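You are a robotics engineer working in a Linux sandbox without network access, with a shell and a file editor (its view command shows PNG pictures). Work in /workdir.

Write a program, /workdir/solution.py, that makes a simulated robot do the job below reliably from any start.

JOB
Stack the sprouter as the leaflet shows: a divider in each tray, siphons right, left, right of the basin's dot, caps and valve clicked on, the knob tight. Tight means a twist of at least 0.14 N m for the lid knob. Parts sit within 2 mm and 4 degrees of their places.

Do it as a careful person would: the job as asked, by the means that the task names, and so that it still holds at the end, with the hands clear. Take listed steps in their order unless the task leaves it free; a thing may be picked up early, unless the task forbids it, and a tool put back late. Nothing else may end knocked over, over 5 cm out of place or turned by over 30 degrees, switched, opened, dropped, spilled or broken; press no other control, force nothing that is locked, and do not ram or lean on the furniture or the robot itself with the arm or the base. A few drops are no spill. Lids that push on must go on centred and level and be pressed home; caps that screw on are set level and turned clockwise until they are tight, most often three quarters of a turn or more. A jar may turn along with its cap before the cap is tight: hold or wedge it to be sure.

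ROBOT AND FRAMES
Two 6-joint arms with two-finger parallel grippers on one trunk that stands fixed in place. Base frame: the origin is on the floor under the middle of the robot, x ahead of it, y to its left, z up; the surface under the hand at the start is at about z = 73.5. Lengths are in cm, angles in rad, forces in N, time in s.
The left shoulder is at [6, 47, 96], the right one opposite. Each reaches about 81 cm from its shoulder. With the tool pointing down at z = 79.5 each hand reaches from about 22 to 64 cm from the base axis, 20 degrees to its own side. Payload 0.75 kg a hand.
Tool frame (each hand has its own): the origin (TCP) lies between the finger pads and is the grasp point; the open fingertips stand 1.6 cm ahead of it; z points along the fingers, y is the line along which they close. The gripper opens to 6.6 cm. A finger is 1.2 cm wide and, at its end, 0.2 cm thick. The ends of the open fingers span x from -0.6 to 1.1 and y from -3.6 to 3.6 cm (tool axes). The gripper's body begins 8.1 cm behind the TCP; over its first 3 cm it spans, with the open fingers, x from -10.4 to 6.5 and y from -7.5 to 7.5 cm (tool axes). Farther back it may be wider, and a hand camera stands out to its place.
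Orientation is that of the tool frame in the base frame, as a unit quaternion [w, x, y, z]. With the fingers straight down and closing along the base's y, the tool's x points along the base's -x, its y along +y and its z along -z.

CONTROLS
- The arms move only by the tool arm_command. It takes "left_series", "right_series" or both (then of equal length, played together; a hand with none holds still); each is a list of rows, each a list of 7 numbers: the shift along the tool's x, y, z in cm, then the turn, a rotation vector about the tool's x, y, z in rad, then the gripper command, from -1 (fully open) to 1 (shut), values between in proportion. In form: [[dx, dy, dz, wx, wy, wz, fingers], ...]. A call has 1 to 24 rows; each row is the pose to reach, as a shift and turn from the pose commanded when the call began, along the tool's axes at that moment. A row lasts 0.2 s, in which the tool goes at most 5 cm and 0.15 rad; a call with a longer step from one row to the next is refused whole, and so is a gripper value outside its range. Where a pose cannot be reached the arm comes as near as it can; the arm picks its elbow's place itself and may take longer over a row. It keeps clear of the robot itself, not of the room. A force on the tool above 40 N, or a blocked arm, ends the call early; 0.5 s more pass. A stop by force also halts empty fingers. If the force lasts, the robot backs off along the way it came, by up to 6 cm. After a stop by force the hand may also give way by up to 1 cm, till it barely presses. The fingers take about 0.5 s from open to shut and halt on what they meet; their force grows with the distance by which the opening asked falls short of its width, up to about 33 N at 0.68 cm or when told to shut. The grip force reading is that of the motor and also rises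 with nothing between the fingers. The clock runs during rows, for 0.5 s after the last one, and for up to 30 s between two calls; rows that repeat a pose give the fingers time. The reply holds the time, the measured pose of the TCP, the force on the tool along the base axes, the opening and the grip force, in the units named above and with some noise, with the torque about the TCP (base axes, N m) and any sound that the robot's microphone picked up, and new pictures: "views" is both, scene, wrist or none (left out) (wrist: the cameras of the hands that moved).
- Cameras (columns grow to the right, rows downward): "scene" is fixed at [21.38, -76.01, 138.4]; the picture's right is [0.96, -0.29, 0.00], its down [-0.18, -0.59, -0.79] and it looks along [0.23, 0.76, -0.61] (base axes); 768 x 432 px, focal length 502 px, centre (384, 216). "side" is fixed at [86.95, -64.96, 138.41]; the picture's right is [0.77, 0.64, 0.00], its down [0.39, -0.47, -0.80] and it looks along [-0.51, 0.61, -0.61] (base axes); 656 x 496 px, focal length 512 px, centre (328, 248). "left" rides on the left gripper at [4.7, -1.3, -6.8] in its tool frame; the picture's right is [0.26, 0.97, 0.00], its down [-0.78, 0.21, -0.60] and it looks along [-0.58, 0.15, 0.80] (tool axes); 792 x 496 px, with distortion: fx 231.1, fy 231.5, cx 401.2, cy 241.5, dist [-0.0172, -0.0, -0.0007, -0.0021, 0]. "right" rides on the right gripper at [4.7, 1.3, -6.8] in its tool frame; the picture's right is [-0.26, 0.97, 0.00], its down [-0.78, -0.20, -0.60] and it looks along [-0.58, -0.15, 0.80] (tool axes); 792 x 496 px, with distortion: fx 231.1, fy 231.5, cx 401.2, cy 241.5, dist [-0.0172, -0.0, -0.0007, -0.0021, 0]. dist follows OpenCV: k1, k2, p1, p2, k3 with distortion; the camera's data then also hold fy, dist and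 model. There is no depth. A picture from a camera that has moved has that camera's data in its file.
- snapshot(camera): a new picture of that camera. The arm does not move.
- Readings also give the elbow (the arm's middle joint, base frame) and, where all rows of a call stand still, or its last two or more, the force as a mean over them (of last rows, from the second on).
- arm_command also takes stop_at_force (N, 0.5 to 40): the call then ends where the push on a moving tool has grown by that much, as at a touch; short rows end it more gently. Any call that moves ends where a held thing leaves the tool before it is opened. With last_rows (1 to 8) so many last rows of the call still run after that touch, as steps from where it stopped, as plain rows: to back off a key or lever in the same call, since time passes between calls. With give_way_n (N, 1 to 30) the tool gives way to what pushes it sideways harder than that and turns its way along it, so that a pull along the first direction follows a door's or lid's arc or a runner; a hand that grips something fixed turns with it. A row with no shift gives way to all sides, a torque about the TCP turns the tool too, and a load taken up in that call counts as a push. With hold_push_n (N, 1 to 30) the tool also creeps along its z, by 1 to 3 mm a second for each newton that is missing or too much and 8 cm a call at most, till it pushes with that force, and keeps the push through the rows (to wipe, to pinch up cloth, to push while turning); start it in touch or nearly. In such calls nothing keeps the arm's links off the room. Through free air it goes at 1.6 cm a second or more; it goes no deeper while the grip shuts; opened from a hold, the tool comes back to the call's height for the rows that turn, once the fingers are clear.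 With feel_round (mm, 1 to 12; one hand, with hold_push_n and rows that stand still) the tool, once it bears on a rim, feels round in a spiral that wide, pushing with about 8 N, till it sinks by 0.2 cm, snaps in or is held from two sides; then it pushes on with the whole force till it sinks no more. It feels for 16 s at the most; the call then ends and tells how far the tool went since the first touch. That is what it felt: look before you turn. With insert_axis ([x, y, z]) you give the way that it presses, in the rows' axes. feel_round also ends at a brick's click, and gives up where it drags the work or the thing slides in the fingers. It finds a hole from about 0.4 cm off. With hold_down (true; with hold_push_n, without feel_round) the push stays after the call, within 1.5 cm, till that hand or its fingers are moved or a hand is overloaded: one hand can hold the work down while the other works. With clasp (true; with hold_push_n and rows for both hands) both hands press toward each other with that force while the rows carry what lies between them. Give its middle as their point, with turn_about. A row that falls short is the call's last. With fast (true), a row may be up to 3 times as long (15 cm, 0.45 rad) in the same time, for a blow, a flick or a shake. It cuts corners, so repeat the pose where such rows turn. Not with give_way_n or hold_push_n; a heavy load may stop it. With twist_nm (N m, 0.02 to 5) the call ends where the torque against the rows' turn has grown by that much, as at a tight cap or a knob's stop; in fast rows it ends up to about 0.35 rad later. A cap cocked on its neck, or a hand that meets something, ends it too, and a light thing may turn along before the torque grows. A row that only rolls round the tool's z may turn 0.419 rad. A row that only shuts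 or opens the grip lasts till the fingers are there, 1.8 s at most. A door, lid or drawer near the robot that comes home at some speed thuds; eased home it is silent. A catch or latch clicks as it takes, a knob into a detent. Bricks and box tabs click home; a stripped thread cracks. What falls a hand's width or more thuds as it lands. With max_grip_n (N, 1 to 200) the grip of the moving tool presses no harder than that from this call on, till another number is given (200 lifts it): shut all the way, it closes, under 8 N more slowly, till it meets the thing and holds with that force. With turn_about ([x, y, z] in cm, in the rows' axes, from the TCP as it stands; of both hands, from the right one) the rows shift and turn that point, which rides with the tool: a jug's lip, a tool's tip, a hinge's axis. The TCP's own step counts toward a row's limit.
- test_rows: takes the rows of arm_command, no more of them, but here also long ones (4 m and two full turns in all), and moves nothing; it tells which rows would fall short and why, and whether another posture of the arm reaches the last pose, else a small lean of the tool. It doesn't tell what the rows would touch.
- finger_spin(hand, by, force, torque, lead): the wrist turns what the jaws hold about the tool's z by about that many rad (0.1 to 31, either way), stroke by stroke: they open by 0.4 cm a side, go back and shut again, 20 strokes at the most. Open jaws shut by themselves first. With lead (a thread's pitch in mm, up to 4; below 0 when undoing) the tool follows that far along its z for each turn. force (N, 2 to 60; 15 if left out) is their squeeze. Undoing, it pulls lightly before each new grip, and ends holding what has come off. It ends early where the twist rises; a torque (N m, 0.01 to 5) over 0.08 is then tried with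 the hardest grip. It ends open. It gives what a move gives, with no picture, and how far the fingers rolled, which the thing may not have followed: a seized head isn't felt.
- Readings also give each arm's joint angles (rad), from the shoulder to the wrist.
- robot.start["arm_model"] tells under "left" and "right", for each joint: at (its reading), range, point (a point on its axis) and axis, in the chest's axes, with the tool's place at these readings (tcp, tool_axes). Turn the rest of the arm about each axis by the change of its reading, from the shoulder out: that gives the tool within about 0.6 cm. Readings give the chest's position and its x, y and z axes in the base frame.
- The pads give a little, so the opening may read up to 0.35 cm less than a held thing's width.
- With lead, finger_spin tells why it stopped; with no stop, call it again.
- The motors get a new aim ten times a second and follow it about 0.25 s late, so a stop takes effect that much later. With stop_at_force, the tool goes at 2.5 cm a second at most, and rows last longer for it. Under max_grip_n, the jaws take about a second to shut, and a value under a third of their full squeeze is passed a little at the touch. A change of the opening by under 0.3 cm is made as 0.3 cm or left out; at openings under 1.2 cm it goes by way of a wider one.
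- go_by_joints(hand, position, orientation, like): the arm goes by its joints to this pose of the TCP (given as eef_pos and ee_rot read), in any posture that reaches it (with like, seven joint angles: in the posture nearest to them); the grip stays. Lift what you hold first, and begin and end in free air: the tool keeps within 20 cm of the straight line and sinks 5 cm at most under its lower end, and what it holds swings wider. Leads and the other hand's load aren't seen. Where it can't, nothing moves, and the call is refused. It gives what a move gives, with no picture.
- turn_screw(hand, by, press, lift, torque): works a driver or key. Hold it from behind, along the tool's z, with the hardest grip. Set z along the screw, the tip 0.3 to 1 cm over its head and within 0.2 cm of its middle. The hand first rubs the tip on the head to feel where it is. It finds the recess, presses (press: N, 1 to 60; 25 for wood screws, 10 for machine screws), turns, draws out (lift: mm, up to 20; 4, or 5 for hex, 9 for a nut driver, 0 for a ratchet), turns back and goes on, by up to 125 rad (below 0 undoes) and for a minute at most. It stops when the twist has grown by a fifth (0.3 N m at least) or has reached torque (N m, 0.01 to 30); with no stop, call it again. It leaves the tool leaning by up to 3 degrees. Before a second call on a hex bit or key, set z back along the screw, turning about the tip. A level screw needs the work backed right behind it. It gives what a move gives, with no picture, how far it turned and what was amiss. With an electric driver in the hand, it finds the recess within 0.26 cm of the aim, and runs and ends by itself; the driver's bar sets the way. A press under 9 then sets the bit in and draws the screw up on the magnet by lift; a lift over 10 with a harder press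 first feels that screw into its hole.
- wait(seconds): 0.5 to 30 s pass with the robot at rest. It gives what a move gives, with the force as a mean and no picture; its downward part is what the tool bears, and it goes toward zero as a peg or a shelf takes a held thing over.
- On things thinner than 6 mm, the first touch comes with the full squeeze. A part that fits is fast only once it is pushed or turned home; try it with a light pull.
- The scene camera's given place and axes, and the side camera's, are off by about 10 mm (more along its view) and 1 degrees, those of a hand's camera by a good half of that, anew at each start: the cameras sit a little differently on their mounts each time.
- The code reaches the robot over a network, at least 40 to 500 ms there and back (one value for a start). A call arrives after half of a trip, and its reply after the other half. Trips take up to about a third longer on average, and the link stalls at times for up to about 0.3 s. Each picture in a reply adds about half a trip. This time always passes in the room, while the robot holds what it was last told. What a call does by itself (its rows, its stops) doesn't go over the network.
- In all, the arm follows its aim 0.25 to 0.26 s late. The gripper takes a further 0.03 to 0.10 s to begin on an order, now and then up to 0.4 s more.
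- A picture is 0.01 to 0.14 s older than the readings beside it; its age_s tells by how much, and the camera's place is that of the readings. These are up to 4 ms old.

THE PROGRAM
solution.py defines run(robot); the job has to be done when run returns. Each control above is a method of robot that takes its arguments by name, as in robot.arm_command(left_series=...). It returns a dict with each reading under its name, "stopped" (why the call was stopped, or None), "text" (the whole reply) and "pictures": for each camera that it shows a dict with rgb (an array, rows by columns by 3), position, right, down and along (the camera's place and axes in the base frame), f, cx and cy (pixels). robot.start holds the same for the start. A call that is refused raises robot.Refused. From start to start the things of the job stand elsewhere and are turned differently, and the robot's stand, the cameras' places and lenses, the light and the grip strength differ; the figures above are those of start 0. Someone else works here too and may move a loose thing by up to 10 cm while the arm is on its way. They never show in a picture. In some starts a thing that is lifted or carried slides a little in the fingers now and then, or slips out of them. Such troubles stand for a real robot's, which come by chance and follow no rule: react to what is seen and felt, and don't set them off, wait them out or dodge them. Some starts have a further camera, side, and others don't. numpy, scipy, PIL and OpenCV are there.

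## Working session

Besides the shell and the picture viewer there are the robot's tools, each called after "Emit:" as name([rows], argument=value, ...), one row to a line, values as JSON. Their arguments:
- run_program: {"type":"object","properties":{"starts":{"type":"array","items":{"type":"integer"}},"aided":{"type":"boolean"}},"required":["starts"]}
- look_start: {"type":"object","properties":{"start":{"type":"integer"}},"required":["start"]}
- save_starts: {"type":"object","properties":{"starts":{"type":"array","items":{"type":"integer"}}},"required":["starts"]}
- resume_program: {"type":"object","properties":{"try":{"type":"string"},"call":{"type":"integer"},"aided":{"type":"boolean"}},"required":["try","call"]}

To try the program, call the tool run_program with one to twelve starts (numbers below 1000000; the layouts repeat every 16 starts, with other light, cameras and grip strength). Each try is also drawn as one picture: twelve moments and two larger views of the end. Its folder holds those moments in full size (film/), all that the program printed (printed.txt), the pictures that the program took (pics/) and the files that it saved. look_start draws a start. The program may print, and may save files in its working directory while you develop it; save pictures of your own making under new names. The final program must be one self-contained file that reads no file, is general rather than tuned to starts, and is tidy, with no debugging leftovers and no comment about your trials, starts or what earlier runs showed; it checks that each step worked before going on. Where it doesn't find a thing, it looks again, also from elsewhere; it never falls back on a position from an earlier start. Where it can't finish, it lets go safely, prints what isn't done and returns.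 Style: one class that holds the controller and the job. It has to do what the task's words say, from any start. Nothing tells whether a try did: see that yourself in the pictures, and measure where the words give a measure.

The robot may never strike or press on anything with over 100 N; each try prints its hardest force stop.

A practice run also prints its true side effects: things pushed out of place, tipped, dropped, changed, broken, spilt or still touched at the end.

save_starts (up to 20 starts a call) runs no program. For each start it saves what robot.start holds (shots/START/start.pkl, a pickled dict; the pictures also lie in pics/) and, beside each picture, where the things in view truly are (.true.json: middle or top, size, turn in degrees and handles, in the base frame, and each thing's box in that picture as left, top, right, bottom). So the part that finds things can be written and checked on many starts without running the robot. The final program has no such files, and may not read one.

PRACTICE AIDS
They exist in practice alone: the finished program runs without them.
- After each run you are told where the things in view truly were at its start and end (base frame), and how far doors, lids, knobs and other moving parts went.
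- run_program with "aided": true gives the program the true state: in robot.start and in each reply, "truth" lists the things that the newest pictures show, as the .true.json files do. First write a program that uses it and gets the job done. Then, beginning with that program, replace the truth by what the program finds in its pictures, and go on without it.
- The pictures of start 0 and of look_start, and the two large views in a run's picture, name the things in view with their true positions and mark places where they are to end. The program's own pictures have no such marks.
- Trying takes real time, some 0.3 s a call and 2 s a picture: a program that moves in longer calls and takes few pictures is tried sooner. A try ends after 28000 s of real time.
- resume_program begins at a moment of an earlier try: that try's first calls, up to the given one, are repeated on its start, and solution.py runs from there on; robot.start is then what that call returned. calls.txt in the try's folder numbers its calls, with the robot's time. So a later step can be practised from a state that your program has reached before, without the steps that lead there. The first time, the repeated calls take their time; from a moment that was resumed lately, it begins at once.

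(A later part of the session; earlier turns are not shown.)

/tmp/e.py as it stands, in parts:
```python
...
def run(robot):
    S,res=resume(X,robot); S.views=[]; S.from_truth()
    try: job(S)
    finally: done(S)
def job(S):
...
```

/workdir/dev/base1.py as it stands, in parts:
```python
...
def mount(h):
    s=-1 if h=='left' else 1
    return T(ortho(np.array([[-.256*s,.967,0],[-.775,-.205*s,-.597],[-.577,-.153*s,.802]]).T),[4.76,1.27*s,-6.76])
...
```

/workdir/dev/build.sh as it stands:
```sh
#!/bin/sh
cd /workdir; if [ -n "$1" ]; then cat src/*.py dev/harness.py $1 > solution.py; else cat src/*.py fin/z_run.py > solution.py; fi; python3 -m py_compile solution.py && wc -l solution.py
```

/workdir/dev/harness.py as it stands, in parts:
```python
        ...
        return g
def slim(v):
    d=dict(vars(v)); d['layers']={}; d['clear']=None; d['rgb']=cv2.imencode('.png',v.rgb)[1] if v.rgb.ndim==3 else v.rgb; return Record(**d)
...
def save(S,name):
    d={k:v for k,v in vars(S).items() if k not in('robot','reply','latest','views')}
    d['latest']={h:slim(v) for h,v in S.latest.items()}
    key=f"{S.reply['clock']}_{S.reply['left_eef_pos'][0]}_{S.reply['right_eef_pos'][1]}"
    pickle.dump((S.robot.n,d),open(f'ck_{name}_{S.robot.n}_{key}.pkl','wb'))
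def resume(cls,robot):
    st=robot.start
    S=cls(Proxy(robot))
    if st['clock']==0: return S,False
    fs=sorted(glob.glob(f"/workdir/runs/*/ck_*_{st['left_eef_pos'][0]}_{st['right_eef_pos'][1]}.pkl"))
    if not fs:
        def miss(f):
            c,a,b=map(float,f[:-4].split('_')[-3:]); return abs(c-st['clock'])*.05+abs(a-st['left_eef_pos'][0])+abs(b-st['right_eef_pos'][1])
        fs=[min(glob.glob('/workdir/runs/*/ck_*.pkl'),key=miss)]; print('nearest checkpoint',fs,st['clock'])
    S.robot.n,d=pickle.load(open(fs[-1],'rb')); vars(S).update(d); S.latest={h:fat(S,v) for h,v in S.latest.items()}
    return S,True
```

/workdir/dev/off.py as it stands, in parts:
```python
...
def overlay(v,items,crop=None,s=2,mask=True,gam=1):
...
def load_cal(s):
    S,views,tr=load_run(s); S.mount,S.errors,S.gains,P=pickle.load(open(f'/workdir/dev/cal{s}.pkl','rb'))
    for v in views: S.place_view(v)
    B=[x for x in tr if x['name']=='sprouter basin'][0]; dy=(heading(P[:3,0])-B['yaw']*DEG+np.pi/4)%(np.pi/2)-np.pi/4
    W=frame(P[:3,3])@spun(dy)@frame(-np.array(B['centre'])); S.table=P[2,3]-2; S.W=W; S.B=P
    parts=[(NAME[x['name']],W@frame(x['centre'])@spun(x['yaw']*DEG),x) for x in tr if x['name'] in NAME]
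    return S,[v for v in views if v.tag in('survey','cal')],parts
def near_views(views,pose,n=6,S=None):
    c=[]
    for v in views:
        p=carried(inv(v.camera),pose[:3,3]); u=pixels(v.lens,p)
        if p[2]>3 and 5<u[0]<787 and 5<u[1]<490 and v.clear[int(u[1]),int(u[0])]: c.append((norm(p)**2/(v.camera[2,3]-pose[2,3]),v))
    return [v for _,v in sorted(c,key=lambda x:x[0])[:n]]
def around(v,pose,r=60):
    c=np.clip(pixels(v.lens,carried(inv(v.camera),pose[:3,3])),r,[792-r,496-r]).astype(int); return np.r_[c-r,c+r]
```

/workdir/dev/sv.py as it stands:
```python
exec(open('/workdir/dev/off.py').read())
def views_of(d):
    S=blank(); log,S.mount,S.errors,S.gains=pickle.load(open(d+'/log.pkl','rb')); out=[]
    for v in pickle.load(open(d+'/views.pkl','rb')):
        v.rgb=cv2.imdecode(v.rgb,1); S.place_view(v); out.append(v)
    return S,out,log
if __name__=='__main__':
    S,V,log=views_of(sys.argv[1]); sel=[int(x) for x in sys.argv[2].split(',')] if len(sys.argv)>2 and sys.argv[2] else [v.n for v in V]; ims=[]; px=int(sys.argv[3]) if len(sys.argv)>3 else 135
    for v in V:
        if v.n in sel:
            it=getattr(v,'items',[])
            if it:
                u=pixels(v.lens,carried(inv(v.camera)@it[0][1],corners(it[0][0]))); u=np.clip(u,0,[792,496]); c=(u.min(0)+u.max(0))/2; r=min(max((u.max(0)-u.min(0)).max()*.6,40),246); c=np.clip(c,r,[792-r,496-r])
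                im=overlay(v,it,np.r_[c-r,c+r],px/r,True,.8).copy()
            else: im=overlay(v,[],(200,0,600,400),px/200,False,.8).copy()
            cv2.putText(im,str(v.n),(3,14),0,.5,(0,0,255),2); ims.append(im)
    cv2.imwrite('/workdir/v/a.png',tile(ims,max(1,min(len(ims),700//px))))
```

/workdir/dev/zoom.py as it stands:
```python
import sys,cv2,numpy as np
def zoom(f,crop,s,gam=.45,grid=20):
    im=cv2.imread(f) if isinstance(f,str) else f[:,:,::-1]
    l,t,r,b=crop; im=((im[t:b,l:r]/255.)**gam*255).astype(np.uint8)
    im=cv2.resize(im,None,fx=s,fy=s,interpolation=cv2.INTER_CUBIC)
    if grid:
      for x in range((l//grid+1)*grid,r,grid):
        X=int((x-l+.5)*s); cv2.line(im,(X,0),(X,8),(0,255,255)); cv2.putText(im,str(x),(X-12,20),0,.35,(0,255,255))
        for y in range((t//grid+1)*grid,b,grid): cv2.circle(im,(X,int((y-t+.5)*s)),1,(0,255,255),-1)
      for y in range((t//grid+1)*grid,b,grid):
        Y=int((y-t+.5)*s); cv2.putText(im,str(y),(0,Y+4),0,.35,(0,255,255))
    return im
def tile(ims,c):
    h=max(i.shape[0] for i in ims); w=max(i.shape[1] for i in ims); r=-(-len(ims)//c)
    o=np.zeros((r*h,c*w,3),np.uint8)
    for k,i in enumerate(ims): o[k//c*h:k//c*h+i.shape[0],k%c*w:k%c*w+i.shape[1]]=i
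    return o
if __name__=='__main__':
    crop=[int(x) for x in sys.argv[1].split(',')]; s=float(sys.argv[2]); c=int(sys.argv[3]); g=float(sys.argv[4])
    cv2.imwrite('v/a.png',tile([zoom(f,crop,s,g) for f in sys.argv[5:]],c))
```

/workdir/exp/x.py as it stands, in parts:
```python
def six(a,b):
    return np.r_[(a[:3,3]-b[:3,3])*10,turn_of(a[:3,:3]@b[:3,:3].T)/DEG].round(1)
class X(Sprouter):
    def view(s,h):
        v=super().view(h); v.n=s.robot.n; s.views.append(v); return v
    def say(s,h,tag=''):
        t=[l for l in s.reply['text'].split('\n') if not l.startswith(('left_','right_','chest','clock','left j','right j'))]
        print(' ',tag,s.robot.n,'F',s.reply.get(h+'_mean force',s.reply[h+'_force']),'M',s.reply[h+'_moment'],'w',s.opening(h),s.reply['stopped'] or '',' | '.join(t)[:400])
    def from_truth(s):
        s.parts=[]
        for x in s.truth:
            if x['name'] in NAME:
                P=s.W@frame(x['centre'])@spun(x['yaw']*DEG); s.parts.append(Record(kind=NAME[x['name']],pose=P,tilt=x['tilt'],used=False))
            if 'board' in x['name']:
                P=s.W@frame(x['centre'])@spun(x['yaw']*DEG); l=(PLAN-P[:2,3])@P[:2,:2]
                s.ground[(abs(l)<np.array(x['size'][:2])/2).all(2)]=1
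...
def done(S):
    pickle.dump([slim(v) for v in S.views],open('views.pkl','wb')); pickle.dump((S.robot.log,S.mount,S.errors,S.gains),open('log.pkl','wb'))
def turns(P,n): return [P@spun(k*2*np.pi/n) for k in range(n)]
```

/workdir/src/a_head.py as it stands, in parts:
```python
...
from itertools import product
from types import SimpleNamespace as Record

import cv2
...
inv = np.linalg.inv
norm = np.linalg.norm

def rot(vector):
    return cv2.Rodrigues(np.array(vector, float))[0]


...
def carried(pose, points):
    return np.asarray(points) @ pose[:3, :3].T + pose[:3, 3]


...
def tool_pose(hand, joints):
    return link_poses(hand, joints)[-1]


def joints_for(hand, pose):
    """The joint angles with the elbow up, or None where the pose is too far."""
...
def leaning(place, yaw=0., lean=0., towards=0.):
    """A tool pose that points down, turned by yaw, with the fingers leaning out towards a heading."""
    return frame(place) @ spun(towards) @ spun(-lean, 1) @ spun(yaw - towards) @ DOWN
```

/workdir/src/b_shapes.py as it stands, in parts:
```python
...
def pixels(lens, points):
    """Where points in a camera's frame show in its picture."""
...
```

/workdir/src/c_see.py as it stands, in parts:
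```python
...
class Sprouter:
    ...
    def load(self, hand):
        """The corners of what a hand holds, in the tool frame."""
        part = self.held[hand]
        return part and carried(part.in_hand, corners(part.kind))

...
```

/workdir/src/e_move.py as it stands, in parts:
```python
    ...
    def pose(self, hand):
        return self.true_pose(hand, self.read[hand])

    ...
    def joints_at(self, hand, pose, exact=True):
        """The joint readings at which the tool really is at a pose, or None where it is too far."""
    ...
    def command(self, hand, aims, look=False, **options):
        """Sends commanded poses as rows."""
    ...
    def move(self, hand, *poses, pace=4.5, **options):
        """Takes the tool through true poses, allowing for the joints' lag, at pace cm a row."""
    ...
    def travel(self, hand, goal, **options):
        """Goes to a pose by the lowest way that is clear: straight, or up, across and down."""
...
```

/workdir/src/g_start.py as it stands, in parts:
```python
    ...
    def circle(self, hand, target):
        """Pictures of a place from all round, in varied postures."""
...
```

Emit:
resume_program(try="runs/008_start5", call=38, aided=true)

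```text
start 5: the program crashed; ended at 137 s after 17 calls; force stops 0; side effects: none; picture: runs/009_start5/film.png
truly, at the start (base frame, cm): sprouter basin middle [47.7, -7.5, 75.5], turned -89.0 degrees; seed tray middle [36.9, 19.9, 76.3], turned -94.0 degrees; tray divider middle [52.6, -40.0, 75.6], turned -87.0 degrees; seed tray middle [36.5, 42.9, 76.1], turned -17.0 degrees; tray divider middle [52.8, -43.5, 75.6], turned -87.0 degrees; seed tray middle [51.9, 18.8, 76.3], turned -94.0 degrees; tray divider middle [53.0, -47.0, 75.6], turned -87.0 degrees; water tank middle [56.8, 38.6, 76.8], turned -77.0 degrees; sprouter lid middle [51.9, -23.4, 76.1], turned -148.0 degrees; siphon cap middle [37.0, -26.2, 75.3], turned -145.0 degrees; siphon cap middle [40.1, -30.9, 75.3], turned 11.0 degrees; siphon cap middle [41.5, -37.0, 75.5], turned -87.0 degrees; drip valve middle [35.1, -29.8, 75.9], turned -87.0 degrees; lid knob middle [34.0, -43.8, 75.9], turned 47.0 degrees; sprouter parts board middle [46.0, -36.8, 74.4], turned -87.0 degrees; sprouter parts board middle [45.0, 26.6, 74.0], turned -94.0 degrees
truly, at the end (base frame, cm): sprouter basin middle [34.7, -4.5, 75.5], turned -90.0 degrees; seed tray middle [36.9, 19.9, 76.3], turned -94.0 degrees; tray divider middle [52.6, -40.0, 75.6], turned -87.0 degrees; seed tray middle [36.5, 42.9, 76.1], turned -17.0 degrees; tray divider middle [52.8, -43.5, 75.6], turned -87.0 degrees; seed tray middle [51.9, 18.8, 76.3], turned -94.0 degrees; tray divider middle [53.0, -47.0, 75.6], turned -87.0 degrees; water tank middle [56.8, 38.6, 76.8], turned -77.0 degrees; sprouter lid middle [51.9, -23.4, 76.1], turned -148.0 degrees; siphon cap middle [37.0, -26.2, 75.3],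 turned -145.0 degrees; siphon cap middle [40.1, -30.9, 75.3], turned 11.0 degrees; siphon cap middle [41.5, -37.0, 75.5], turned -87.0 degrees; drip valve middle [35.1, -29.8, 75.9], turned -87.0 degrees; lid knob middle [34.0, -43.8, 75.9], turned 47.0 degrees; sprouter parts board middle [46.0, -36.8, 74.4], turned -87.0 degrees; sprouter parts board middle [45.0, 26.6, 74.0], turned -94.0 degrees
.6 -0.2  0.  -0. ] [0.05 0.08 0.12]
  lower  [[-0.4, -1.2, -0.3], [-2.1, -3.0, -4.0]] [-0.8  0.9 -0.4]
  shut 45 F [-2.4, -2.7, 3.58] M [0.09, 0.33, 0.05] w 0.77  
  in hand 0.3 0.39 [ 0.2  1.8  0.7 -1.1 -2.2 -0.1] [0.08 0.16 0.26]
  lower  [[0.6, -0.4, 3.6], [0.2, -0.7, -1.1], [1.1, 0.0, 3.1]] [ 0.1 -0.   0.2]
   50 F [-1.2, -3.2, 2.2] M [-0.37, 0.37, 0.04] w 0.77  
  meas after basin 0.53 1.93 [ 0.  -0.4 -2.3 -0.2 -0.  -0.1] [0.06 0.09 0.12]
Traceback (most recent call last):
  File "solution.py", line 937, in run
    try: job(S)
         ~~~^^^
  File "solution.py", line 943, in job
    t=S.get('tray'); rel=frame((0,0,3.4)); p=S.take(t,[B.pose@rel]); h=p.hand
                                             ~~~~~~^^^^^^^^^^^^^^^^
  File "solution.py", line 914, in take
    G=s.grasps(part.kind); t=time.time(); p=s.plan(part,goals,G); h=p.hand; s.use(h); s.grip[h]=-1.
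                                            ~~~~~~^^^^^^^^^^^^^^
  File "solution.py", line 782, in plan
    if cost < np.inf and self.strain(hand, goal @ grasp.pose) < np.inf and all(
                                                                           ~~~^
  File "solution.py", line 783, in <genexpr>
    self.gap(hand, raised(pose @ grasp.pose, height), grasp.opening, [part]) > .2
    ~~~~~~~~^^^^^^^^^^^^^^^^^^^^^^^^^^^^^^^^^^^^^^^^^^^^^^^^^^^^^^^^^^^^^^^^
  File "solution.py", line 682, in gap
    others = [part for part in self.parts if part is not held and part not in spared]
                                                                  ^^^^^^^^^^^^^^^^^^
ValueError: The truth value of an array with more than one element is ambiguous. Use a.any() or a.all()
```

```bash
cd /workdir && python3 - <<'E'
a=open('src/a_head.py').read()
a=a.replace("from types import SimpleNamespace as Record\n","")
a=a.replace('''

def rot(vector):''','''

class Record:
    """A bundle of named values."""

    def __init__(self, **values):
        vars(self).update(values)


def rot(vector):''',1)
open('src/a_head.py','w').write(a)
h=open('dev/harness.py').read()
h=h.replace("def slim(v):","import sys, __main__\n__main__.Record=Record; Record.__module__='__main__'\nclass Pk(pickle.Pickler):\n    def reducer_override(s,o):\n        import types\n        return (types.SimpleNamespace,(),dict(vars(o))) if isinstance(o,Record) else NotImplemented\nclass Un(pickle.Unpickler):\n    def find_class(s,m,n): return Record if n=='SimpleNamespace' else super().find_class(m,n)\ndef dump(o,f): Pk(open(f,'wb')).dump(o)\ndef load(f): return Un(open(f,'rb')).load()\ndef slim(v):")
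h=h.replace("import sys, __main__\n__main__.Record=Record; Record.__module__='__main__'\n","")
h=h.replace("pickle.dump((S.robot.n,d),open(f'ck_{name}_{S.robot.n}_{key}.pkl','wb'))","dump((S.robot.n,d),f'ck_{name}_{S.robot.n}_{key}.pkl')").replace("pickle.load(open(fs[-1],'rb'))","load(fs[-1])")
open('dev/harness.py','w').write(h)
x=open('exp/x.py').read()
x=x.replace("pickle.dump([slim(v) for v in S.views],open('views.pkl','wb')); pickle.dump((S.robot.log,S.mount,S.errors,S.gains),open('log.pkl','wb'))","dump([slim(v) for v in S.views],'views.pkl'); dump((S.robot.log,S.mount,S.errors,S.gains),'log.pkl'); dump(MOVES,'moves.pkl')")
x=x.replace("class X(Sprouter):\n","MOVES=[]\nclass X(Sprouter):\n    def move(s,h,*P,**k):\n        q0=joints_for(h,s.read[h]); a0=joints_for(h,s.aim[h]); r=super().move(h,*P,**k)\n        MOVES.append((s.robot.n,h,q0,a0,s.joints_at(h,P[-1]),joints_for(h,s.aim[h]),joints_for(h,s.read[h]),s.ways[h],six(s.pose(h),P[-1]),s.held[h] and s.held[h].kind)); return r\n")
open('exp/x.py','w').write(x)
e=open('exp/e3.py').read()
e=e.replace("S.from_truth()\n","\n    if not S.parts: S.from_truth()\n").replace("S.views=[]; \n","S.views=[]\n")
e=e.replace("    try: job(S)\n","    try: job(S)\n    except Exception:\n        import traceback; print(traceback.format_exc()[-600:])\n")
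open('exp/e3.py','w').write(e)
E
cat > dev/x.sh <<'E'
#!/bin/sh
cd /workdir; cat exp/x.py exp/$1.py > /tmp/e.py; dev/build.sh /tmp/e.py
E
chmod +x dev/x.sh; dev/x.sh e3; cat runs/009_start5/printed.txt | head -3
```

```text
973 solution.py
basin right cost 0.03 t 0.0 call 38
  meas  basin 0.51 1.79 [ 0.6 -0.5 -0.6 -0.2  0.  -0. ] [0.05 0.08 0.12]
  lower  [[-0.4, -1.2, -0.3], [-2.1, -3.0, -4.0]] [-0.8  0.9 -0.4]
```

Emit:
resume_program(try="runs/008_start5", call=38, aided=true)

```text
start 5: the program ran to its end; ended at 293 s after 86 calls; force stops 0; side effects: none; picture: runs/010_start5/film.png
truly, at the start (base frame, cm): sprouter basin middle [47.7, -7.5, 75.5], turned -89.0 degrees; seed tray middle [36.9, 19.9, 76.3], turned -94.0 degrees; tray divider middle [52.6, -40.0, 75.6], turned -87.0 degrees; seed tray middle [36.5, 42.9, 76.1], turned -17.0 degrees; tray divider middle [52.8, -43.5, 75.6], turned -87.0 degrees; seed tray middle [51.9, 18.8, 76.3], turned -94.0 degrees; tray divider middle [53.0, -47.0, 75.6], turned -87.0 degrees; water tank middle [56.8, 38.6, 76.8], turned -77.0 degrees; sprouter lid middle [51.9, -23.4, 76.1], turned -148.0 degrees; siphon cap middle [37.0, -26.2, 75.3], turned -145.0 degrees; siphon cap middle [40.1, -30.9, 75.3], turned 11.0 degrees; siphon cap middle [41.5, -37.0, 75.5], turned -87.0 degrees; drip valve middle [35.1, -29.8, 75.9], turned -87.0 degrees; lid knob middle [34.0, -43.8, 75.9], turned 47.0 degrees; sprouter parts board middle [46.0, -36.8, 74.4], turned -87.0 degrees; sprouter parts board middle [45.0, 26.6, 74.0], turned -94.0 degrees
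truly, at the end (base frame, cm): sprouter basin middle [34.6, -4.5, 75.5], turned -89.0 degrees; seed tray middle [38.5, 22.5, 76.3], turned -96.0 degrees; tray divider middle [34.6, -3.3, 75.2], turned 91.0 degrees; seed tray middle [36.5, 42.9, 76.1], turned -17.0 degrees; tray divider middle [52.8, -43.5, 75.6], turned -87.0 degrees; seed tray middle [51.9, 18.8, 76.3], turned -94.0 degrees; tray divider middle [53.0, -47.0, 75.6], turned -87.0 degrees; water tank middle [56.8, 38.6, 76.8], turned -77.0 degrees; sprouter lid middle [51.9, -23.4, 76.1], turned -148.0 degrees; siphon cap middle [37.2, -26.4, 75.3], turned -48.0 degrees; siphon cap middle [40.1, -31.1, 75.3], turned -79.0 degrees; siphon cap middle [34.3, -6.8, 75.1], turned 100.0 degrees; drip valve middle [35.1, -29.8, 75.9], turned -87.0 degrees; lid knob middle [34.0, -43.8, 75.9], turned 47.0 degrees; sprouter parts board middle [46.0, -36.8, 74.4], turned -87.0 degrees; sprouter parts board middle [45.0, 26.6, 74.0], turned -94.0 degrees
 -0.1 -0.1] [0.05 0.08 0.12]
  lower  [[0.7, -0.6, 0.9], [0.8, -0.5, -0.7]] [-0.  -0.1 -0.1]
  shut 45 F [-0.41, -0.13, 4.87] M [0.09, -0.45, 0.01] w 0.77  
  in hand 0.32 0.44 [-0.4  0.3 -0.4 -0.8 -1.7  0. ] [0.08 0.15 0.26]
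  lower  [[0.7, 0.7, 3.9], [-0.8, -1.1, -1.3], [1.1, 0.7, 3.2]] [ 0.4 -0.2  0.3]
   50 F [-1.1, -0.6, 1.4] M [-0.43, 0.48, 0.06] w 0.77  
  meas after basin 0.49 1.87 [-0.7 -0.4 -2.3 -0.4  0.   0.2] [0.07 0.1  0.13]
tray left cost 0.01 t 8.5 call 57
  meas  tray 0.67 1.82 [-3.  -1.2 -1.5  0.2 -0.1  0.2] [0.06 0.07 0.13]
  lower  [[0.3, -0.5, 0.5], [0.5, -0.8, -0.3]] [-0.4  0.   0.1]
  shut 63 F [-0.24, 0.35, 1.59] M [0.01, 0.01, 0.04] w 0.0  
  in hand 0.12 0.19 [-0.1  1.9  0.9 -0.5 -4.4  0.4] [0.42 0.24 0.66]
  meas base basin 0.63 0.28 [-1.  -0.2  0.   0.2  0.   0.4] [0.13 0.13 0.17]
  lower  [[-1.7, -1.5, 1.7], [-0.0, -1.0, -0.5], [0.0, 0.9, -0.2], [-0.2, 0.6, -0.4], [0.6, -0.4, -0.3], [-0.2, 0.2, 0.4]] [-0.1  0.2 -0. ]
   73 F [0.5, -2.3, 2.3] M [0.15, 0.08, -0.06] w 0.0  
  meas after tray 0.19 1.48 [ 1.3  8.  -3.7  1.6  1.9 -1. ] [0.07 0.2  0.33]
cap right cost 0.0 t 7.0 call 80
  meas  cap 0.62 2.0 [ 1.9  1.  -2.6 -0.2 -0.2 -0. ] [0.04 0.04 0.16]
  lower  [[-0.5, 0.0, 1.4], [3.0, 0.8, 1.0]] [ 0.2 -0.3  0.2]
  shut 86 F [1.96, 0.71, 1.86] M [-0.08, 0.2, -0.02] w 1.4  
  in hand 0.0 0.0 [0. 0. 0. 0. 0. 0.] [2.  0.8 2. ]
  meas base tray 0.11 1.95 [ 0.1 -3.4 -2.3 -0.   0.1  0.4] [0.17 0.12 0.48]
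  lower  [[-0.5, -0.0, -0.2], [-0.3, -2.0, -1.9], [-0.1, 1.2, 0.7]] [ 0.3  0.1 -0.2]
  cap 96 F [0.24, -0.56, 8.84] M [-0.24, 0.03, 0.0] w 1.39  the right tool went since the first touch: [0.01, 0.05, -0.02]
   went [ -0.7   2.3 -61.3   0.3  -0.5   0.7]
   vs goal [ -0.9   3.5 -36.7   0.6  -0.4   0.6]
  meas after cap 0.27 2.0 [-3.2  1.8 -7.5 -0.5 -0.1 -0. ] [0.07 0.1  0.42]
divider right cost 0.0 t 0.0 call 101
  meas  divider 0.72 2.0 [ 0.2  2.3 -0.6  0.   0.1  0.1] [1.04 0.12 0.96]
  lower  [[1.0, -1.0, 1.8], [-0.5, 0.0, -0.4]] [ 0.1 -0.1  0.4]
  shut 107 F [-1.11, -0.47, 4.19] M [-0.1, -0.16, 0.04] w 0.18  
  in hand 0.71 0.39 [-1.2 -0.6  4.5 -0.8 -4.1 -1.4] [0.18 0.36 1.19]
  meas base tray 0.13 1.9 [-2.   5.2 -0.2 -0.1 -0.   0.5] [0.11 0.18 0.29]
  lower  [[0.5, 0.1, -1.5], [-0.2, -0.2, 0.3], [0.2, 0.7, 0.5], [-0.6, -0.1, 0.6], [-0.3, -0.1, -0.6], [-0.3, -1.2, -1.4], [0.3, 1.0, 0.7]] [ 0.2 -0.4 -0.6]
   119 F [1.1, 1.2, 1.7] M [0.04, 0.02, -0.03] w 0.18  
  meas after divider 0.44 2.0 [-0.3  5.4 -6.6 -0.4 -1.1 -0. ] [0.39 0.13 0.14]
```

```bash
cd /workdir && export OMP_NUM_THREADS=1 OPENBLAS_NUM_THREADS=1 && python3 dev/sv.py runs/010_start5 "" 140 && cat > dev/mv.py <<'E'
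import pickle,sys,numpy as np
np.set_printoptions(precision=0,suppress=True,linewidth=200)
M=pickle.load(open(sys.argv[1]+'/moves.pkl','rb')); lo,hi=map(int,sys.argv[2:4])
for n,h,q0,a0,goal,aim,q,ways,err,held in M:
    if lo<=n<=hi: print(n,h[0],'want',(goal-q0)*1000,'daim',(aim-a0)*1000,'miss',(q-goal)*1000,'lag',(q-aim)*1000,err[:3].tolist(),held or '')
E
python3 dev/mv.py runs/010_start5 42 50;python3 dev/mv.py runs/010_start5 83 94
```

```text
42 r want [  2. -17.  -2.  -2.  16.  -1.] daim [  7. -16. -15.  -2.  22.  -1.] miss [ 2. -1.  4. -1. -3. -5.] lag [-2. 40.  9.  0.  2.  0.] [-1.0, 0.7, -0.3] 
43 r want [ -3.  39.  13.   1. -52.   5.] daim [ -8.  69.  26.   1. -57.  11.] miss [-1. -3.  2. -3. -1.  3.] lag [ 2.  8. -2. -2.  6. -2.] [0.7, -0.6, 0.9] 
44 r want [  1.  45.   7.   2. -50.  -3.] daim [  1.  45.   7.   8. -50.  -8.] miss [-1.  2. -1. -1. -1.  1.] lag [ 1. 10. -3. -9.  4.  5.] [0.8, -0.5, -0.7] 
46 r want [  0. -66. -17.   0.  83.  -0.] daim [  0. -96. -30.   0.  88.  -0.] miss [-2. 16.  7.  3.  6. -3.] lag [-0. 56. 19. -3. -1. -3.] [-4.4, -3.8, -10.5] basin
47 r want [ 238. -233.  454.  -21. -276.  257.] daim [ 241. -210.  472.  -26. -279.  257.] miss [ 2. 17.  1. -4.  4.  2.] lag [-1. 49.  2. -2.  6. -0.] [-2.6, -3.1, -8.0] basin
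48 r want [ -2.  13.   4.   4. -39.  -1.] daim [ -7.  40.   4.   9. -40.  -7.] miss [ -0. -12.   7.   0.  -8.   1.] lag [ 4. 11.  9. -7. -1.  6.] [0.7, 0.7, 3.9] basin
49 r want [  0.  33.  -4.  -1. -15.  -1.] daim [  0.  32. -16.  -1. -15.  -1.] miss [-1.  4. -1.  2.  6. -6.] lag [ 3. 14. 19. -5.  5.  0.] [-0.8, -1.1, -1.3] basin
50 r want [  1.   9.   2.  -3. -20.   7.] daim [  1.   9.  14.  -8. -20.  12.] miss [-1. -7.  1.  1. -1. -8.] lag [  2.   7.   8.   2.   4. -13.] [1.1, 0.7, 3.2] basin
83 r want [ 69.   1. -35.  -6.  32.  72.] daim [ 69.  23. -46. -12.  37.  72.] miss [  0.  -0.  10.   3. -10.  -7.] lag [ -4.   6.  19.   7. -10. -10.] [-2.0, -0.0, -1.9] 
84 r want [ -1.  61.   3.  -4. -63.   7.] daim [ -1.  61.  14.  -4. -68.   7.] miss [ 3. -2. -3. -6. 10. 14.] lag [-1.  4.  5.  1.  6.  5.] [-0.5, 0.0, 1.4] 
85 r want [ -3.  67.   8.   5. -80. -13.] daim [ -9.  67.   9.  10. -80. -19.] miss [-1.  1. -8.  2.  0. -6.] lag [ 3.  5. -3. -2.  6.  4.] [3.0, 0.8, 1.0] 
87 r want [   1. -101.  -12.    1.  113.   -1.] daim [   1. -123.  -24.    1.  119.   -1.] miss [-0. -4. -6. -3.  7.  1.] lag [ 2. 23.  9. -3. -4.  1.] [1.7, 0.0, 2.6] cap
89 r want [  858.    -7.  -487.    55.   510. -2262.] daim [  862.   -13.  -493.    56.   508. -2263.] miss [ 1.  1. -1.  1.  1.  4.] lag [-1. 30. 14. -3. -1.  6.] [-0.7, 0.4, 0.1] cap
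90 r want [-202.  527. -917.   -4.  395. -188.] daim [-206.  550. -918.   -8.  397. -184.] miss [ -0.  -9.  16.   0. -13.  -1.] lag [  2.  -1.  32.   2. -16.   2.] [0.2, -0.1, 0.3] cap
91 r want [  14. -262.  763.    4. -492.  -15.] daim [  19. -298.  793.    9. -511.  -16.] miss [-0.  1. -3.  2.  3.  1.] lag [-3. 35. -2. -2.  6.  4.] [0.1, 0.4, 0.6] cap
92 r want [  0.  29.  23.  -1. -52.  -4.] daim [  0.  57.  24.  -1. -52.  -4.] miss [-0. -3.  6.  2. -7. -4.] lag [-3.  4.  5.  0. -1. -0.] [-0.5, -0.0, -0.2] cap
93 r want [ -0.  19.   2.  -2. -17.   3.] daim [ -0.  19.   2.  -7. -17.   8.] miss [ 0.  3.  1. -7.  5.  4.] lag [-3.  7.  6. -1.  4. -2.] [-0.3, -2.0, -1.9] cap
94 r want [ -0.   7.   3.   7. -19.  -4.] daim [ -0.   7.   3.  12. -19. -10.] miss [ 0. -1. -1.  4. -2.  1.] lag [-2.  7.  4. -2.  2.  5.] [-0.1, 1.2, 0.7] cap
```

View /workdir/v/a.png

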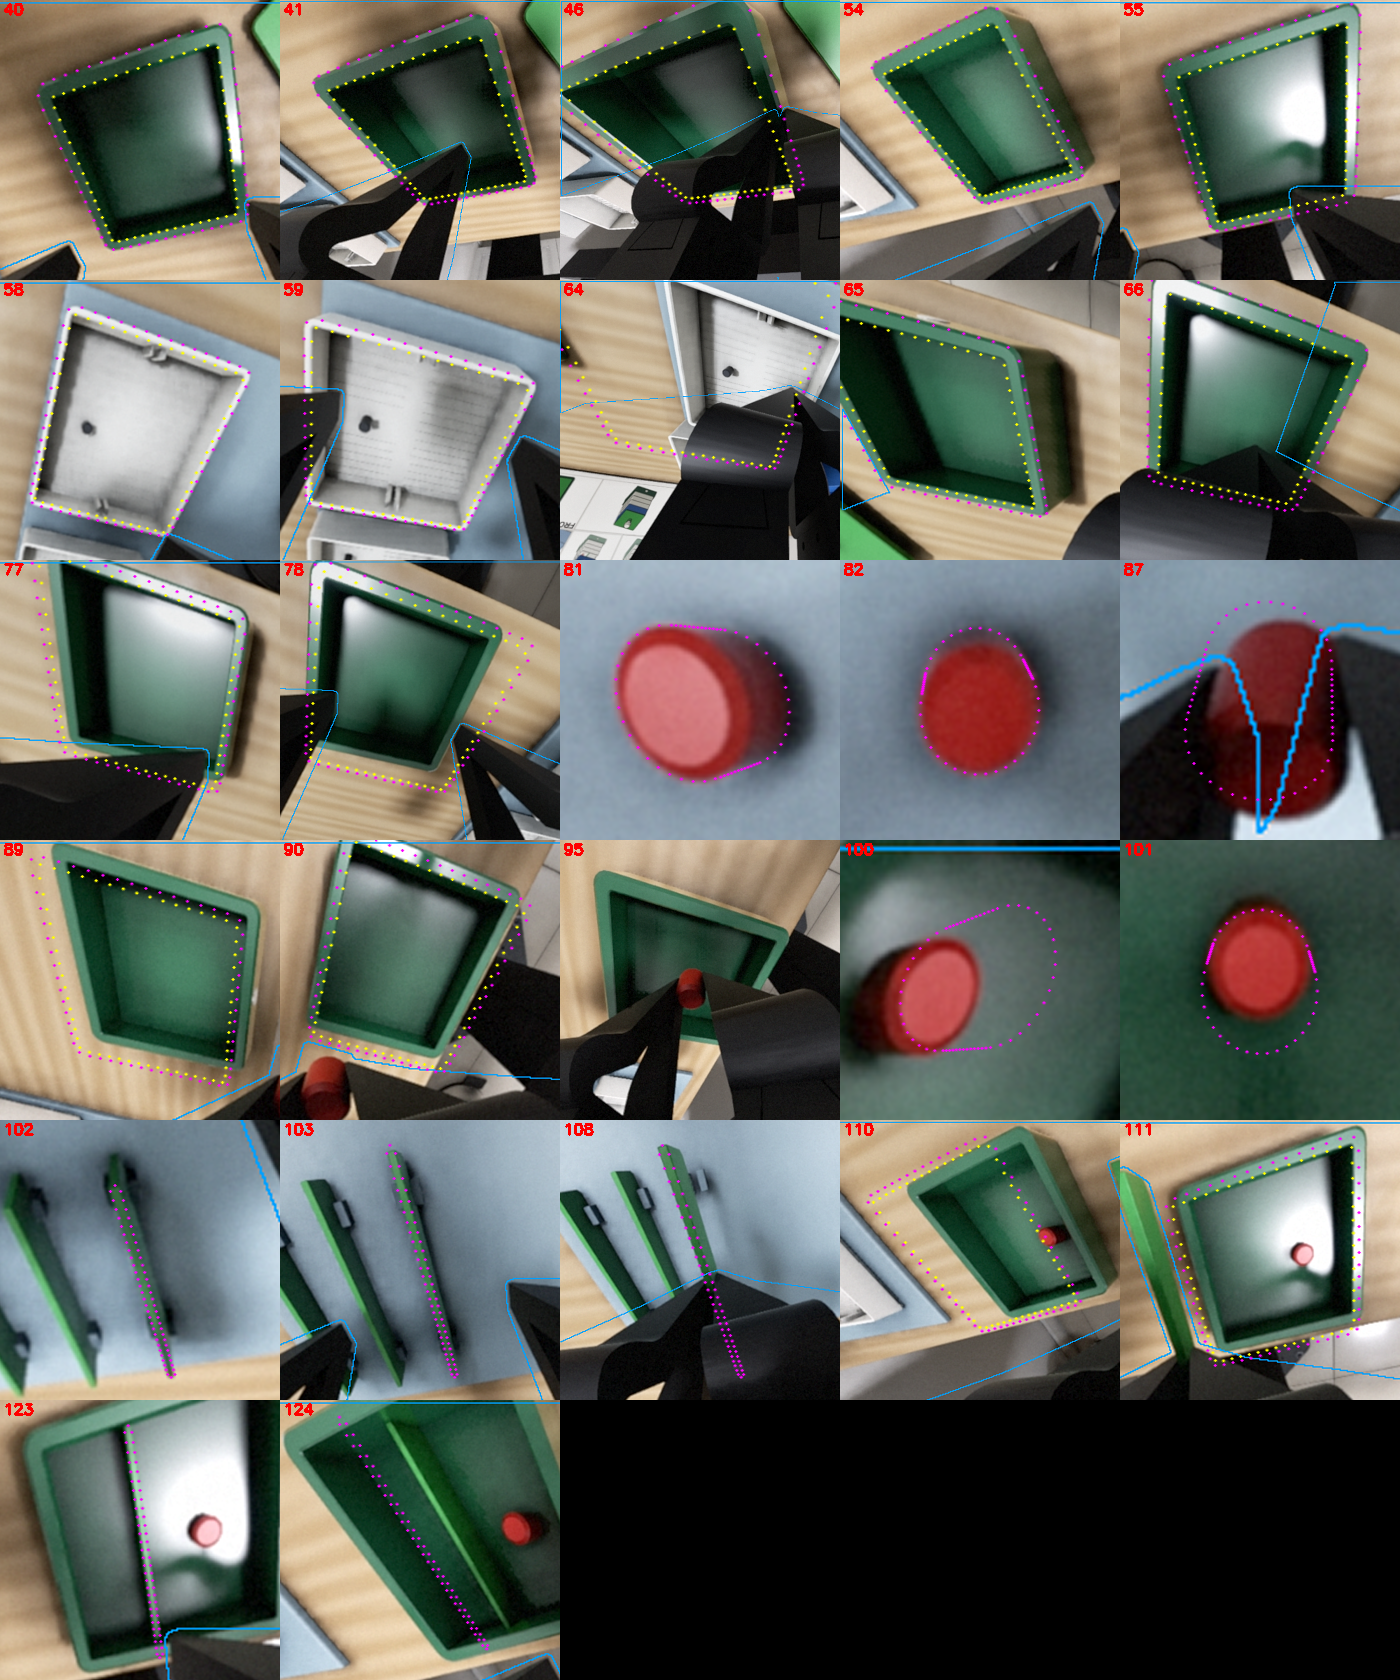

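```bash
cd /workdir && cat > exp/e4.py <<'E'
def run(robot):
    S,res=resume(X,robot); S.views=[]; S.from_truth(); h='right'
    S.travel(h,leaning((35,-5,92),.5)); S.move(h,leaning((35,-5,88),.5),pace=1)
    np.set_printoptions(precision=0)
    def step(d,n=2,**k):
        a=joints_for(h,S.aim[h])+np.array(d)/1000; S.command(h,[tool_pose(h,a)]*n,**k); q=joints_for(h,S.read[h]); return (q-a)*1000,q
    def series(name,d,n,rows=2):
        q0=joints_for(h,S.read[h]); R=[step(d,rows) for _ in range(n)]
        print(name,d); 
        for j in range(6):
            if d[j] or not any(d): print('   j',j,np.array([r[0][j] for r in R]))
    series('still',[0]*6,5)
    series('w+',[2,0,0,2,2,2],10); series('w-',[-2,0,0,-2,-2,-2],10)
    series('big+',[8,0,0,8,8,8],8); series('big-',[-8,0,0,-8,-8,-8],8)
    series('down',[0,10,3,0,-13,0],8)
    series('still',[0]*6,4)
E
dev/x.sh e4
```

```text
968 solution.py
```

Emit:
resume_program(try="runs/008_start5", call=38)

```text
start 5: the program ran to its end; ended at 165 s after 55 calls; force stops 0; side effects: none; picture: runs/011_start5/film.png
truly, at the start (base frame, cm): sprouter basin middle [47.7, -7.5, 75.5], turned -89.0 degrees; seed tray middle [36.9, 19.9, 76.3], turned -94.0 degrees; tray divider middle [52.6, -40.0, 75.6], turned -87.0 degrees; seed tray middle [36.5, 42.9, 76.1], turned -17.0 degrees; tray divider middle [52.8, -43.5, 75.6], turned -87.0 degrees; seed tray middle [51.9, 18.8, 76.3], turned -94.0 degrees; tray divider middle [53.0, -47.0, 75.6], turned -87.0 degrees; water tank middle [56.8, 38.6, 76.8], turned -77.0 degrees; sprouter lid middle [51.9, -23.4, 76.1], turned -148.0 degrees; siphon cap middle [37.0, -26.2, 75.3], turned -145.0 degrees; siphon cap middle [40.1, -30.9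, 75.3], turned 11.0 degrees; siphon cap middle [41.5, -37.0, 75.5], turned -87.0 degrees; drip valve middle [35.1, -29.8, 75.9], turned -87.0 degrees; lid knob middle [34.0, -43.8, 75.9], turned 47.0 degrees; sprouter parts board middle [46.0, -36.8, 74.4], turned -87.0 degrees; sprouter parts board middle [45.0, 26.6, 74.0], turned -94.0 degrees
truly, at the end (base frame, cm): sprouter basin middle [47.7, -7.5, 75.5], turned -89.0 degrees; seed tray middle [36.9, 19.9, 76.3], turned -94.0 degrees; tray divider middle [52.6, -40.0, 75.6], turned -87.0 degrees; seed tray middle [36.5, 42.9, 76.1], turned -17.0 degrees; tray divider middle [52.8, -43.5, 75.6], turned -87.0 degrees; seed tray middle [51.9, 18.8, 76.3], turned -94.0 degrees; tray divider middle [53.0, -47.0, 75.6], turned -87.0 degrees; water tank middle [56.8, 38.6, 76.8], turned -77.0 degrees; sprouter lid middle [51.9, -23.4, 76.1], turned -148.0 degrees; siphon cap middle [37.0, -26.2, 75.3], turned -145.0 degrees; siphon cap middle [40.1, -30.9, 75.3], turned 11.0 degrees; siphon cap middle [41.5, -37.0, 75.5], turned -87.0 degrees; drip valve middle [35.1, -29.8, 75.9], turned -87.0 degrees; lid knob middle [34.0, -43.8, 75.9], turned 47.0 degrees; sprouter parts board middle [45.0, 26.6, 74.0], turned -94.0 degrees; sprouter parts board middle [46.0, -36.8, 74.4], turned -87.0 degrees
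still [0, 0, 0, 0, 0, 0]
   j 0 [3. 3. 3. 3. 2.]
   j 1 [3. 4. 4. 7. 7.]
   j 2 [10.  9. 10.  8.  9.]
   j 3 [-4. -3. -3. -2. -2.]
   j 4 [-9. -7. -9. -6. -6.]
   j 5 [3. 2. 1. 1. 1.]
w+ [2, 0, 0, 2, 2, 2]
   j 0 [ 0. -2. -3. -4. -3. -1. -3. -4. -3. -3.]
   j 3 [-4. -6. -1. -1. -4. -6. -1. -3. -5.  1.]
   j 4 [-9. -9. -6. -7. -6. -6. -1. -3. -7. -7.]
   j 5 [-1. -3. -4. -7. -5. -3. -5. -6. -5. -5.]
w- [-2, 0, 0, -2, -2, -2]
   j 0 [-0.  0.  3.  5.  1.  2.  1.  1.  1.  3.]
   j 3 [3. 2. 1. 3. 3. 3. 4. 6. 1. 3.]
   j 4 [-6. -4. -2. -1.  1. -4. -2.  1. -2.  0.]
   j 5 [-4. -5. -1.  0. -3. -0. -2. -0.  0.  2.]
big+ [8, 0, 0, 8, 8, 8]
   j 0 [-3. -4. -3. -3. -2. -5. -3. -2.]
   j 3 [-5. -4. -5. -6. -2. -3. -4. -3.]
   j 4 [-8. -7. -4. -5. -5. -5. -5. -5.]
   j 5 [-4. -7.  0. -2. -2. -8. -1. -3.]
big- [-8, 0, 0, -8, -8, -8]
   j 0 [1. 1. 2. 1. 2. 1. 5. 2.]
   j 3 [3. 2. 1. 3. 2. 7. 1. 3.]
   j 4 [-2. -0.  1.  3.  4. -1.  4.  5.]
   j 5 [ 1.  1.  3.  1.  5. -6.  0. -1.]
down [0, 10, 3, 0, -13, 0]
   j 1 [6. 7. 8. 9. 8. 8. 8. 7.]
   j 2 [ 8.  3. -1. -1. -1. -1.  4.  3.]
   j 4 [ 2.  5.  7.  6.  4.  4. -0.  1.]
still [0, 0, 0, 0, 0, 0]
   j 0 [1. 1. 1. 1.]
   j 1 [6. 7. 9. 9.]
   j 2 [5. 6. 3. 4.]
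   j 3 [-1. -1. -1. -1.]
   j 4 [-0. -2.  2.  1.]
   j 5 [ 1.  0.  0. -0.]
```

```bash
cd /workdir && export OMP_NUM_THREADS=1 OPENBLAS_NUM_THREADS=1 && cat > dev/t18.py <<'E'
exec(open('/workdir/dev/sv.py').read().split("if __name__")[0])
S,V,log=views_of('runs/010_start5'); ims=[]
for n in (87,95,108):
    v=[x for x in V if x.n==n][0]; im=overlay(v,[],None,3,False,.4).copy()
    w=v.opening+.18
    for side in (1,-1):
        for pts,col in (([(.945,0,1.58),(.945,0,-2),(.945,0,-4)],(0,255,255)),([(.945,.2,1.58),(1.566,1.457,-1.42)],(0,255,0)),([(-.035,0,1.58),(-1.8,.48,-3.42)],(255,255,0))):
            P=np.array(pts)+[0,w/2,0]; P=np.linspace(P[0],P[1],10)*[1,side,1]
            for u in pixels(v.lens,carried(inv(S.mount[v.hand]),P)): cv2.circle(im,(int(u[0]*3+1),int(u[1]*3+1)),2,col,-1)
    ims.append(im[130*3:370*3,310*3:470*3])
cv2.imwrite('v/a.png',tile(ims,3))
E
python3 dev/t18.py
```

```text
(no output)
```

View /workdir/v/a.png

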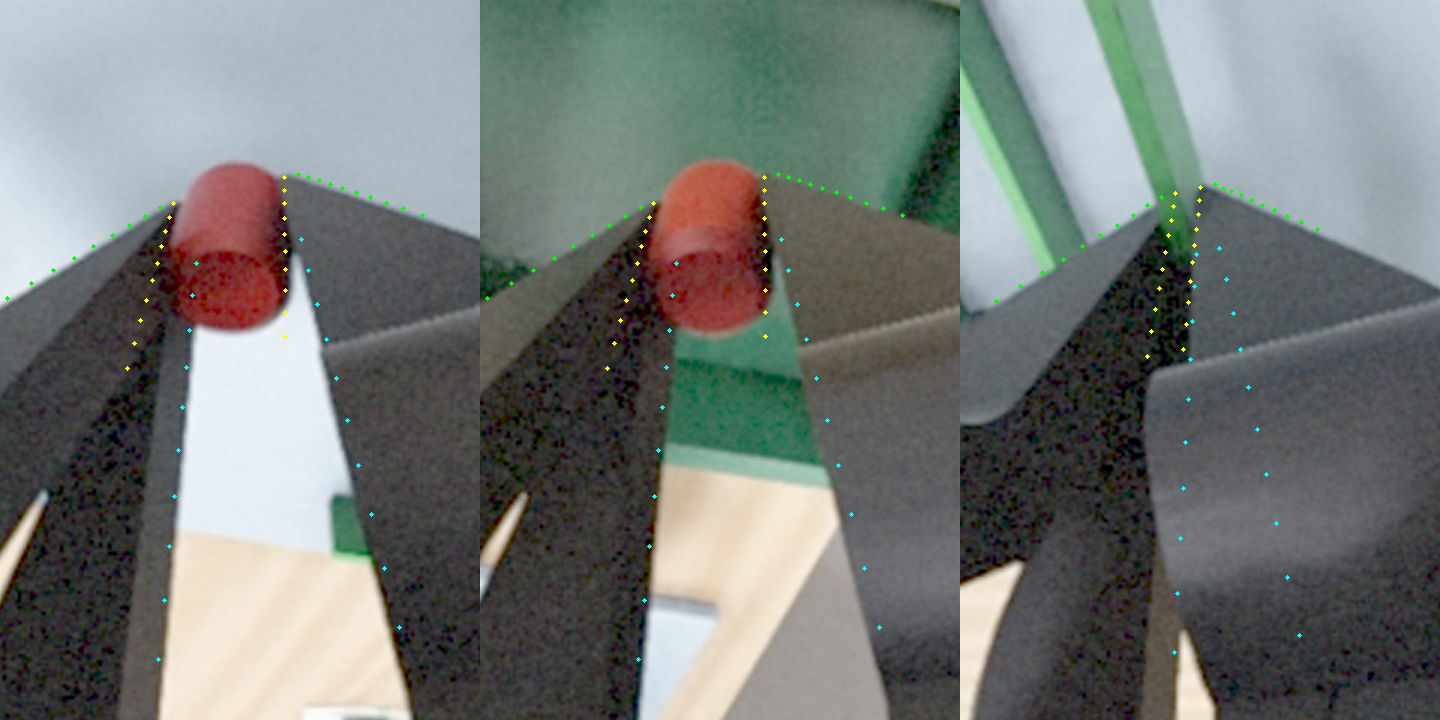

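```bash
cd /workdir && export OMP_NUM_THREADS=1 OPENBLAS_NUM_THREADS=1
(python3 dev/t11.py 0 1 2 3 > /tmp/o1 &  python3 dev/t11.py 5 6 8 11 > /tmp/o2; wait); grep -hE "^[0-9]" /tmp/o1 /tmp/o2 | awk 'NR%3==0' | cut -c1-60; cat > dev/t19.py <<'E'
exec(open('/workdir/dev/off.py').read())
ims=[]
for s in (0,1,2,3,5,6,8,11):
    S,views,parts=load_cal(s)
    P=[p for kk,p,x in parts if kk=='valve'][0]
    for v in sorted(near_views(views,P,30),key=lambda v:norm(v.camera[:3,3]-P[:3,3]))[:3]:
        r=int(231*3.2/norm(v.camera[:3,3]-P[:3,3])); ims.append(overlay(v,[],around(v,P,r),85/r,False,.8))
cv2.imwrite('v/a.png',tile(ims,8))
E
python3 dev/t19.py
```

```text
0 [0.   0.5  0.14] 0.6 19 [2.4 1.6 1.  1.  2.6 1.3 1.1 2.6 1
1 [-0.03  0.06  0.18] -0.5 19 [1.9 1.4 1.  1.3 0.8 1.7 1.5 0
2 [-0.53 -0.26  0.05] 0.4 15 [1.2 1.8 1.7 0.9 1.4 2.5 0.9 2.
3 [ 0.93 -0.14  0.22] -0.1 20 [1.5 1.3 2.4 2.6 1.9 1.1 2.4 0
5 [ 0.37 -0.07  0.22] -0.6 20 [1.1 1.1 1.9 1.4 0.5 4.9 1.6 1
6 [ 0.64 -0.7   0.29] -0.4 21 [0.7 0.8 0.5 1.4 1.9 0.9 1.3 1
8 [0.02 0.31 0.1 ] 0.2 20 [1.5 2.2 1.8 1.9 1.9 1.6 3.7 0.8 1
11 [ 0.21 -0.29  0.31] -0.9 18 [2.2 1.5 1.5 1.4 1.  1.5 2.  
```

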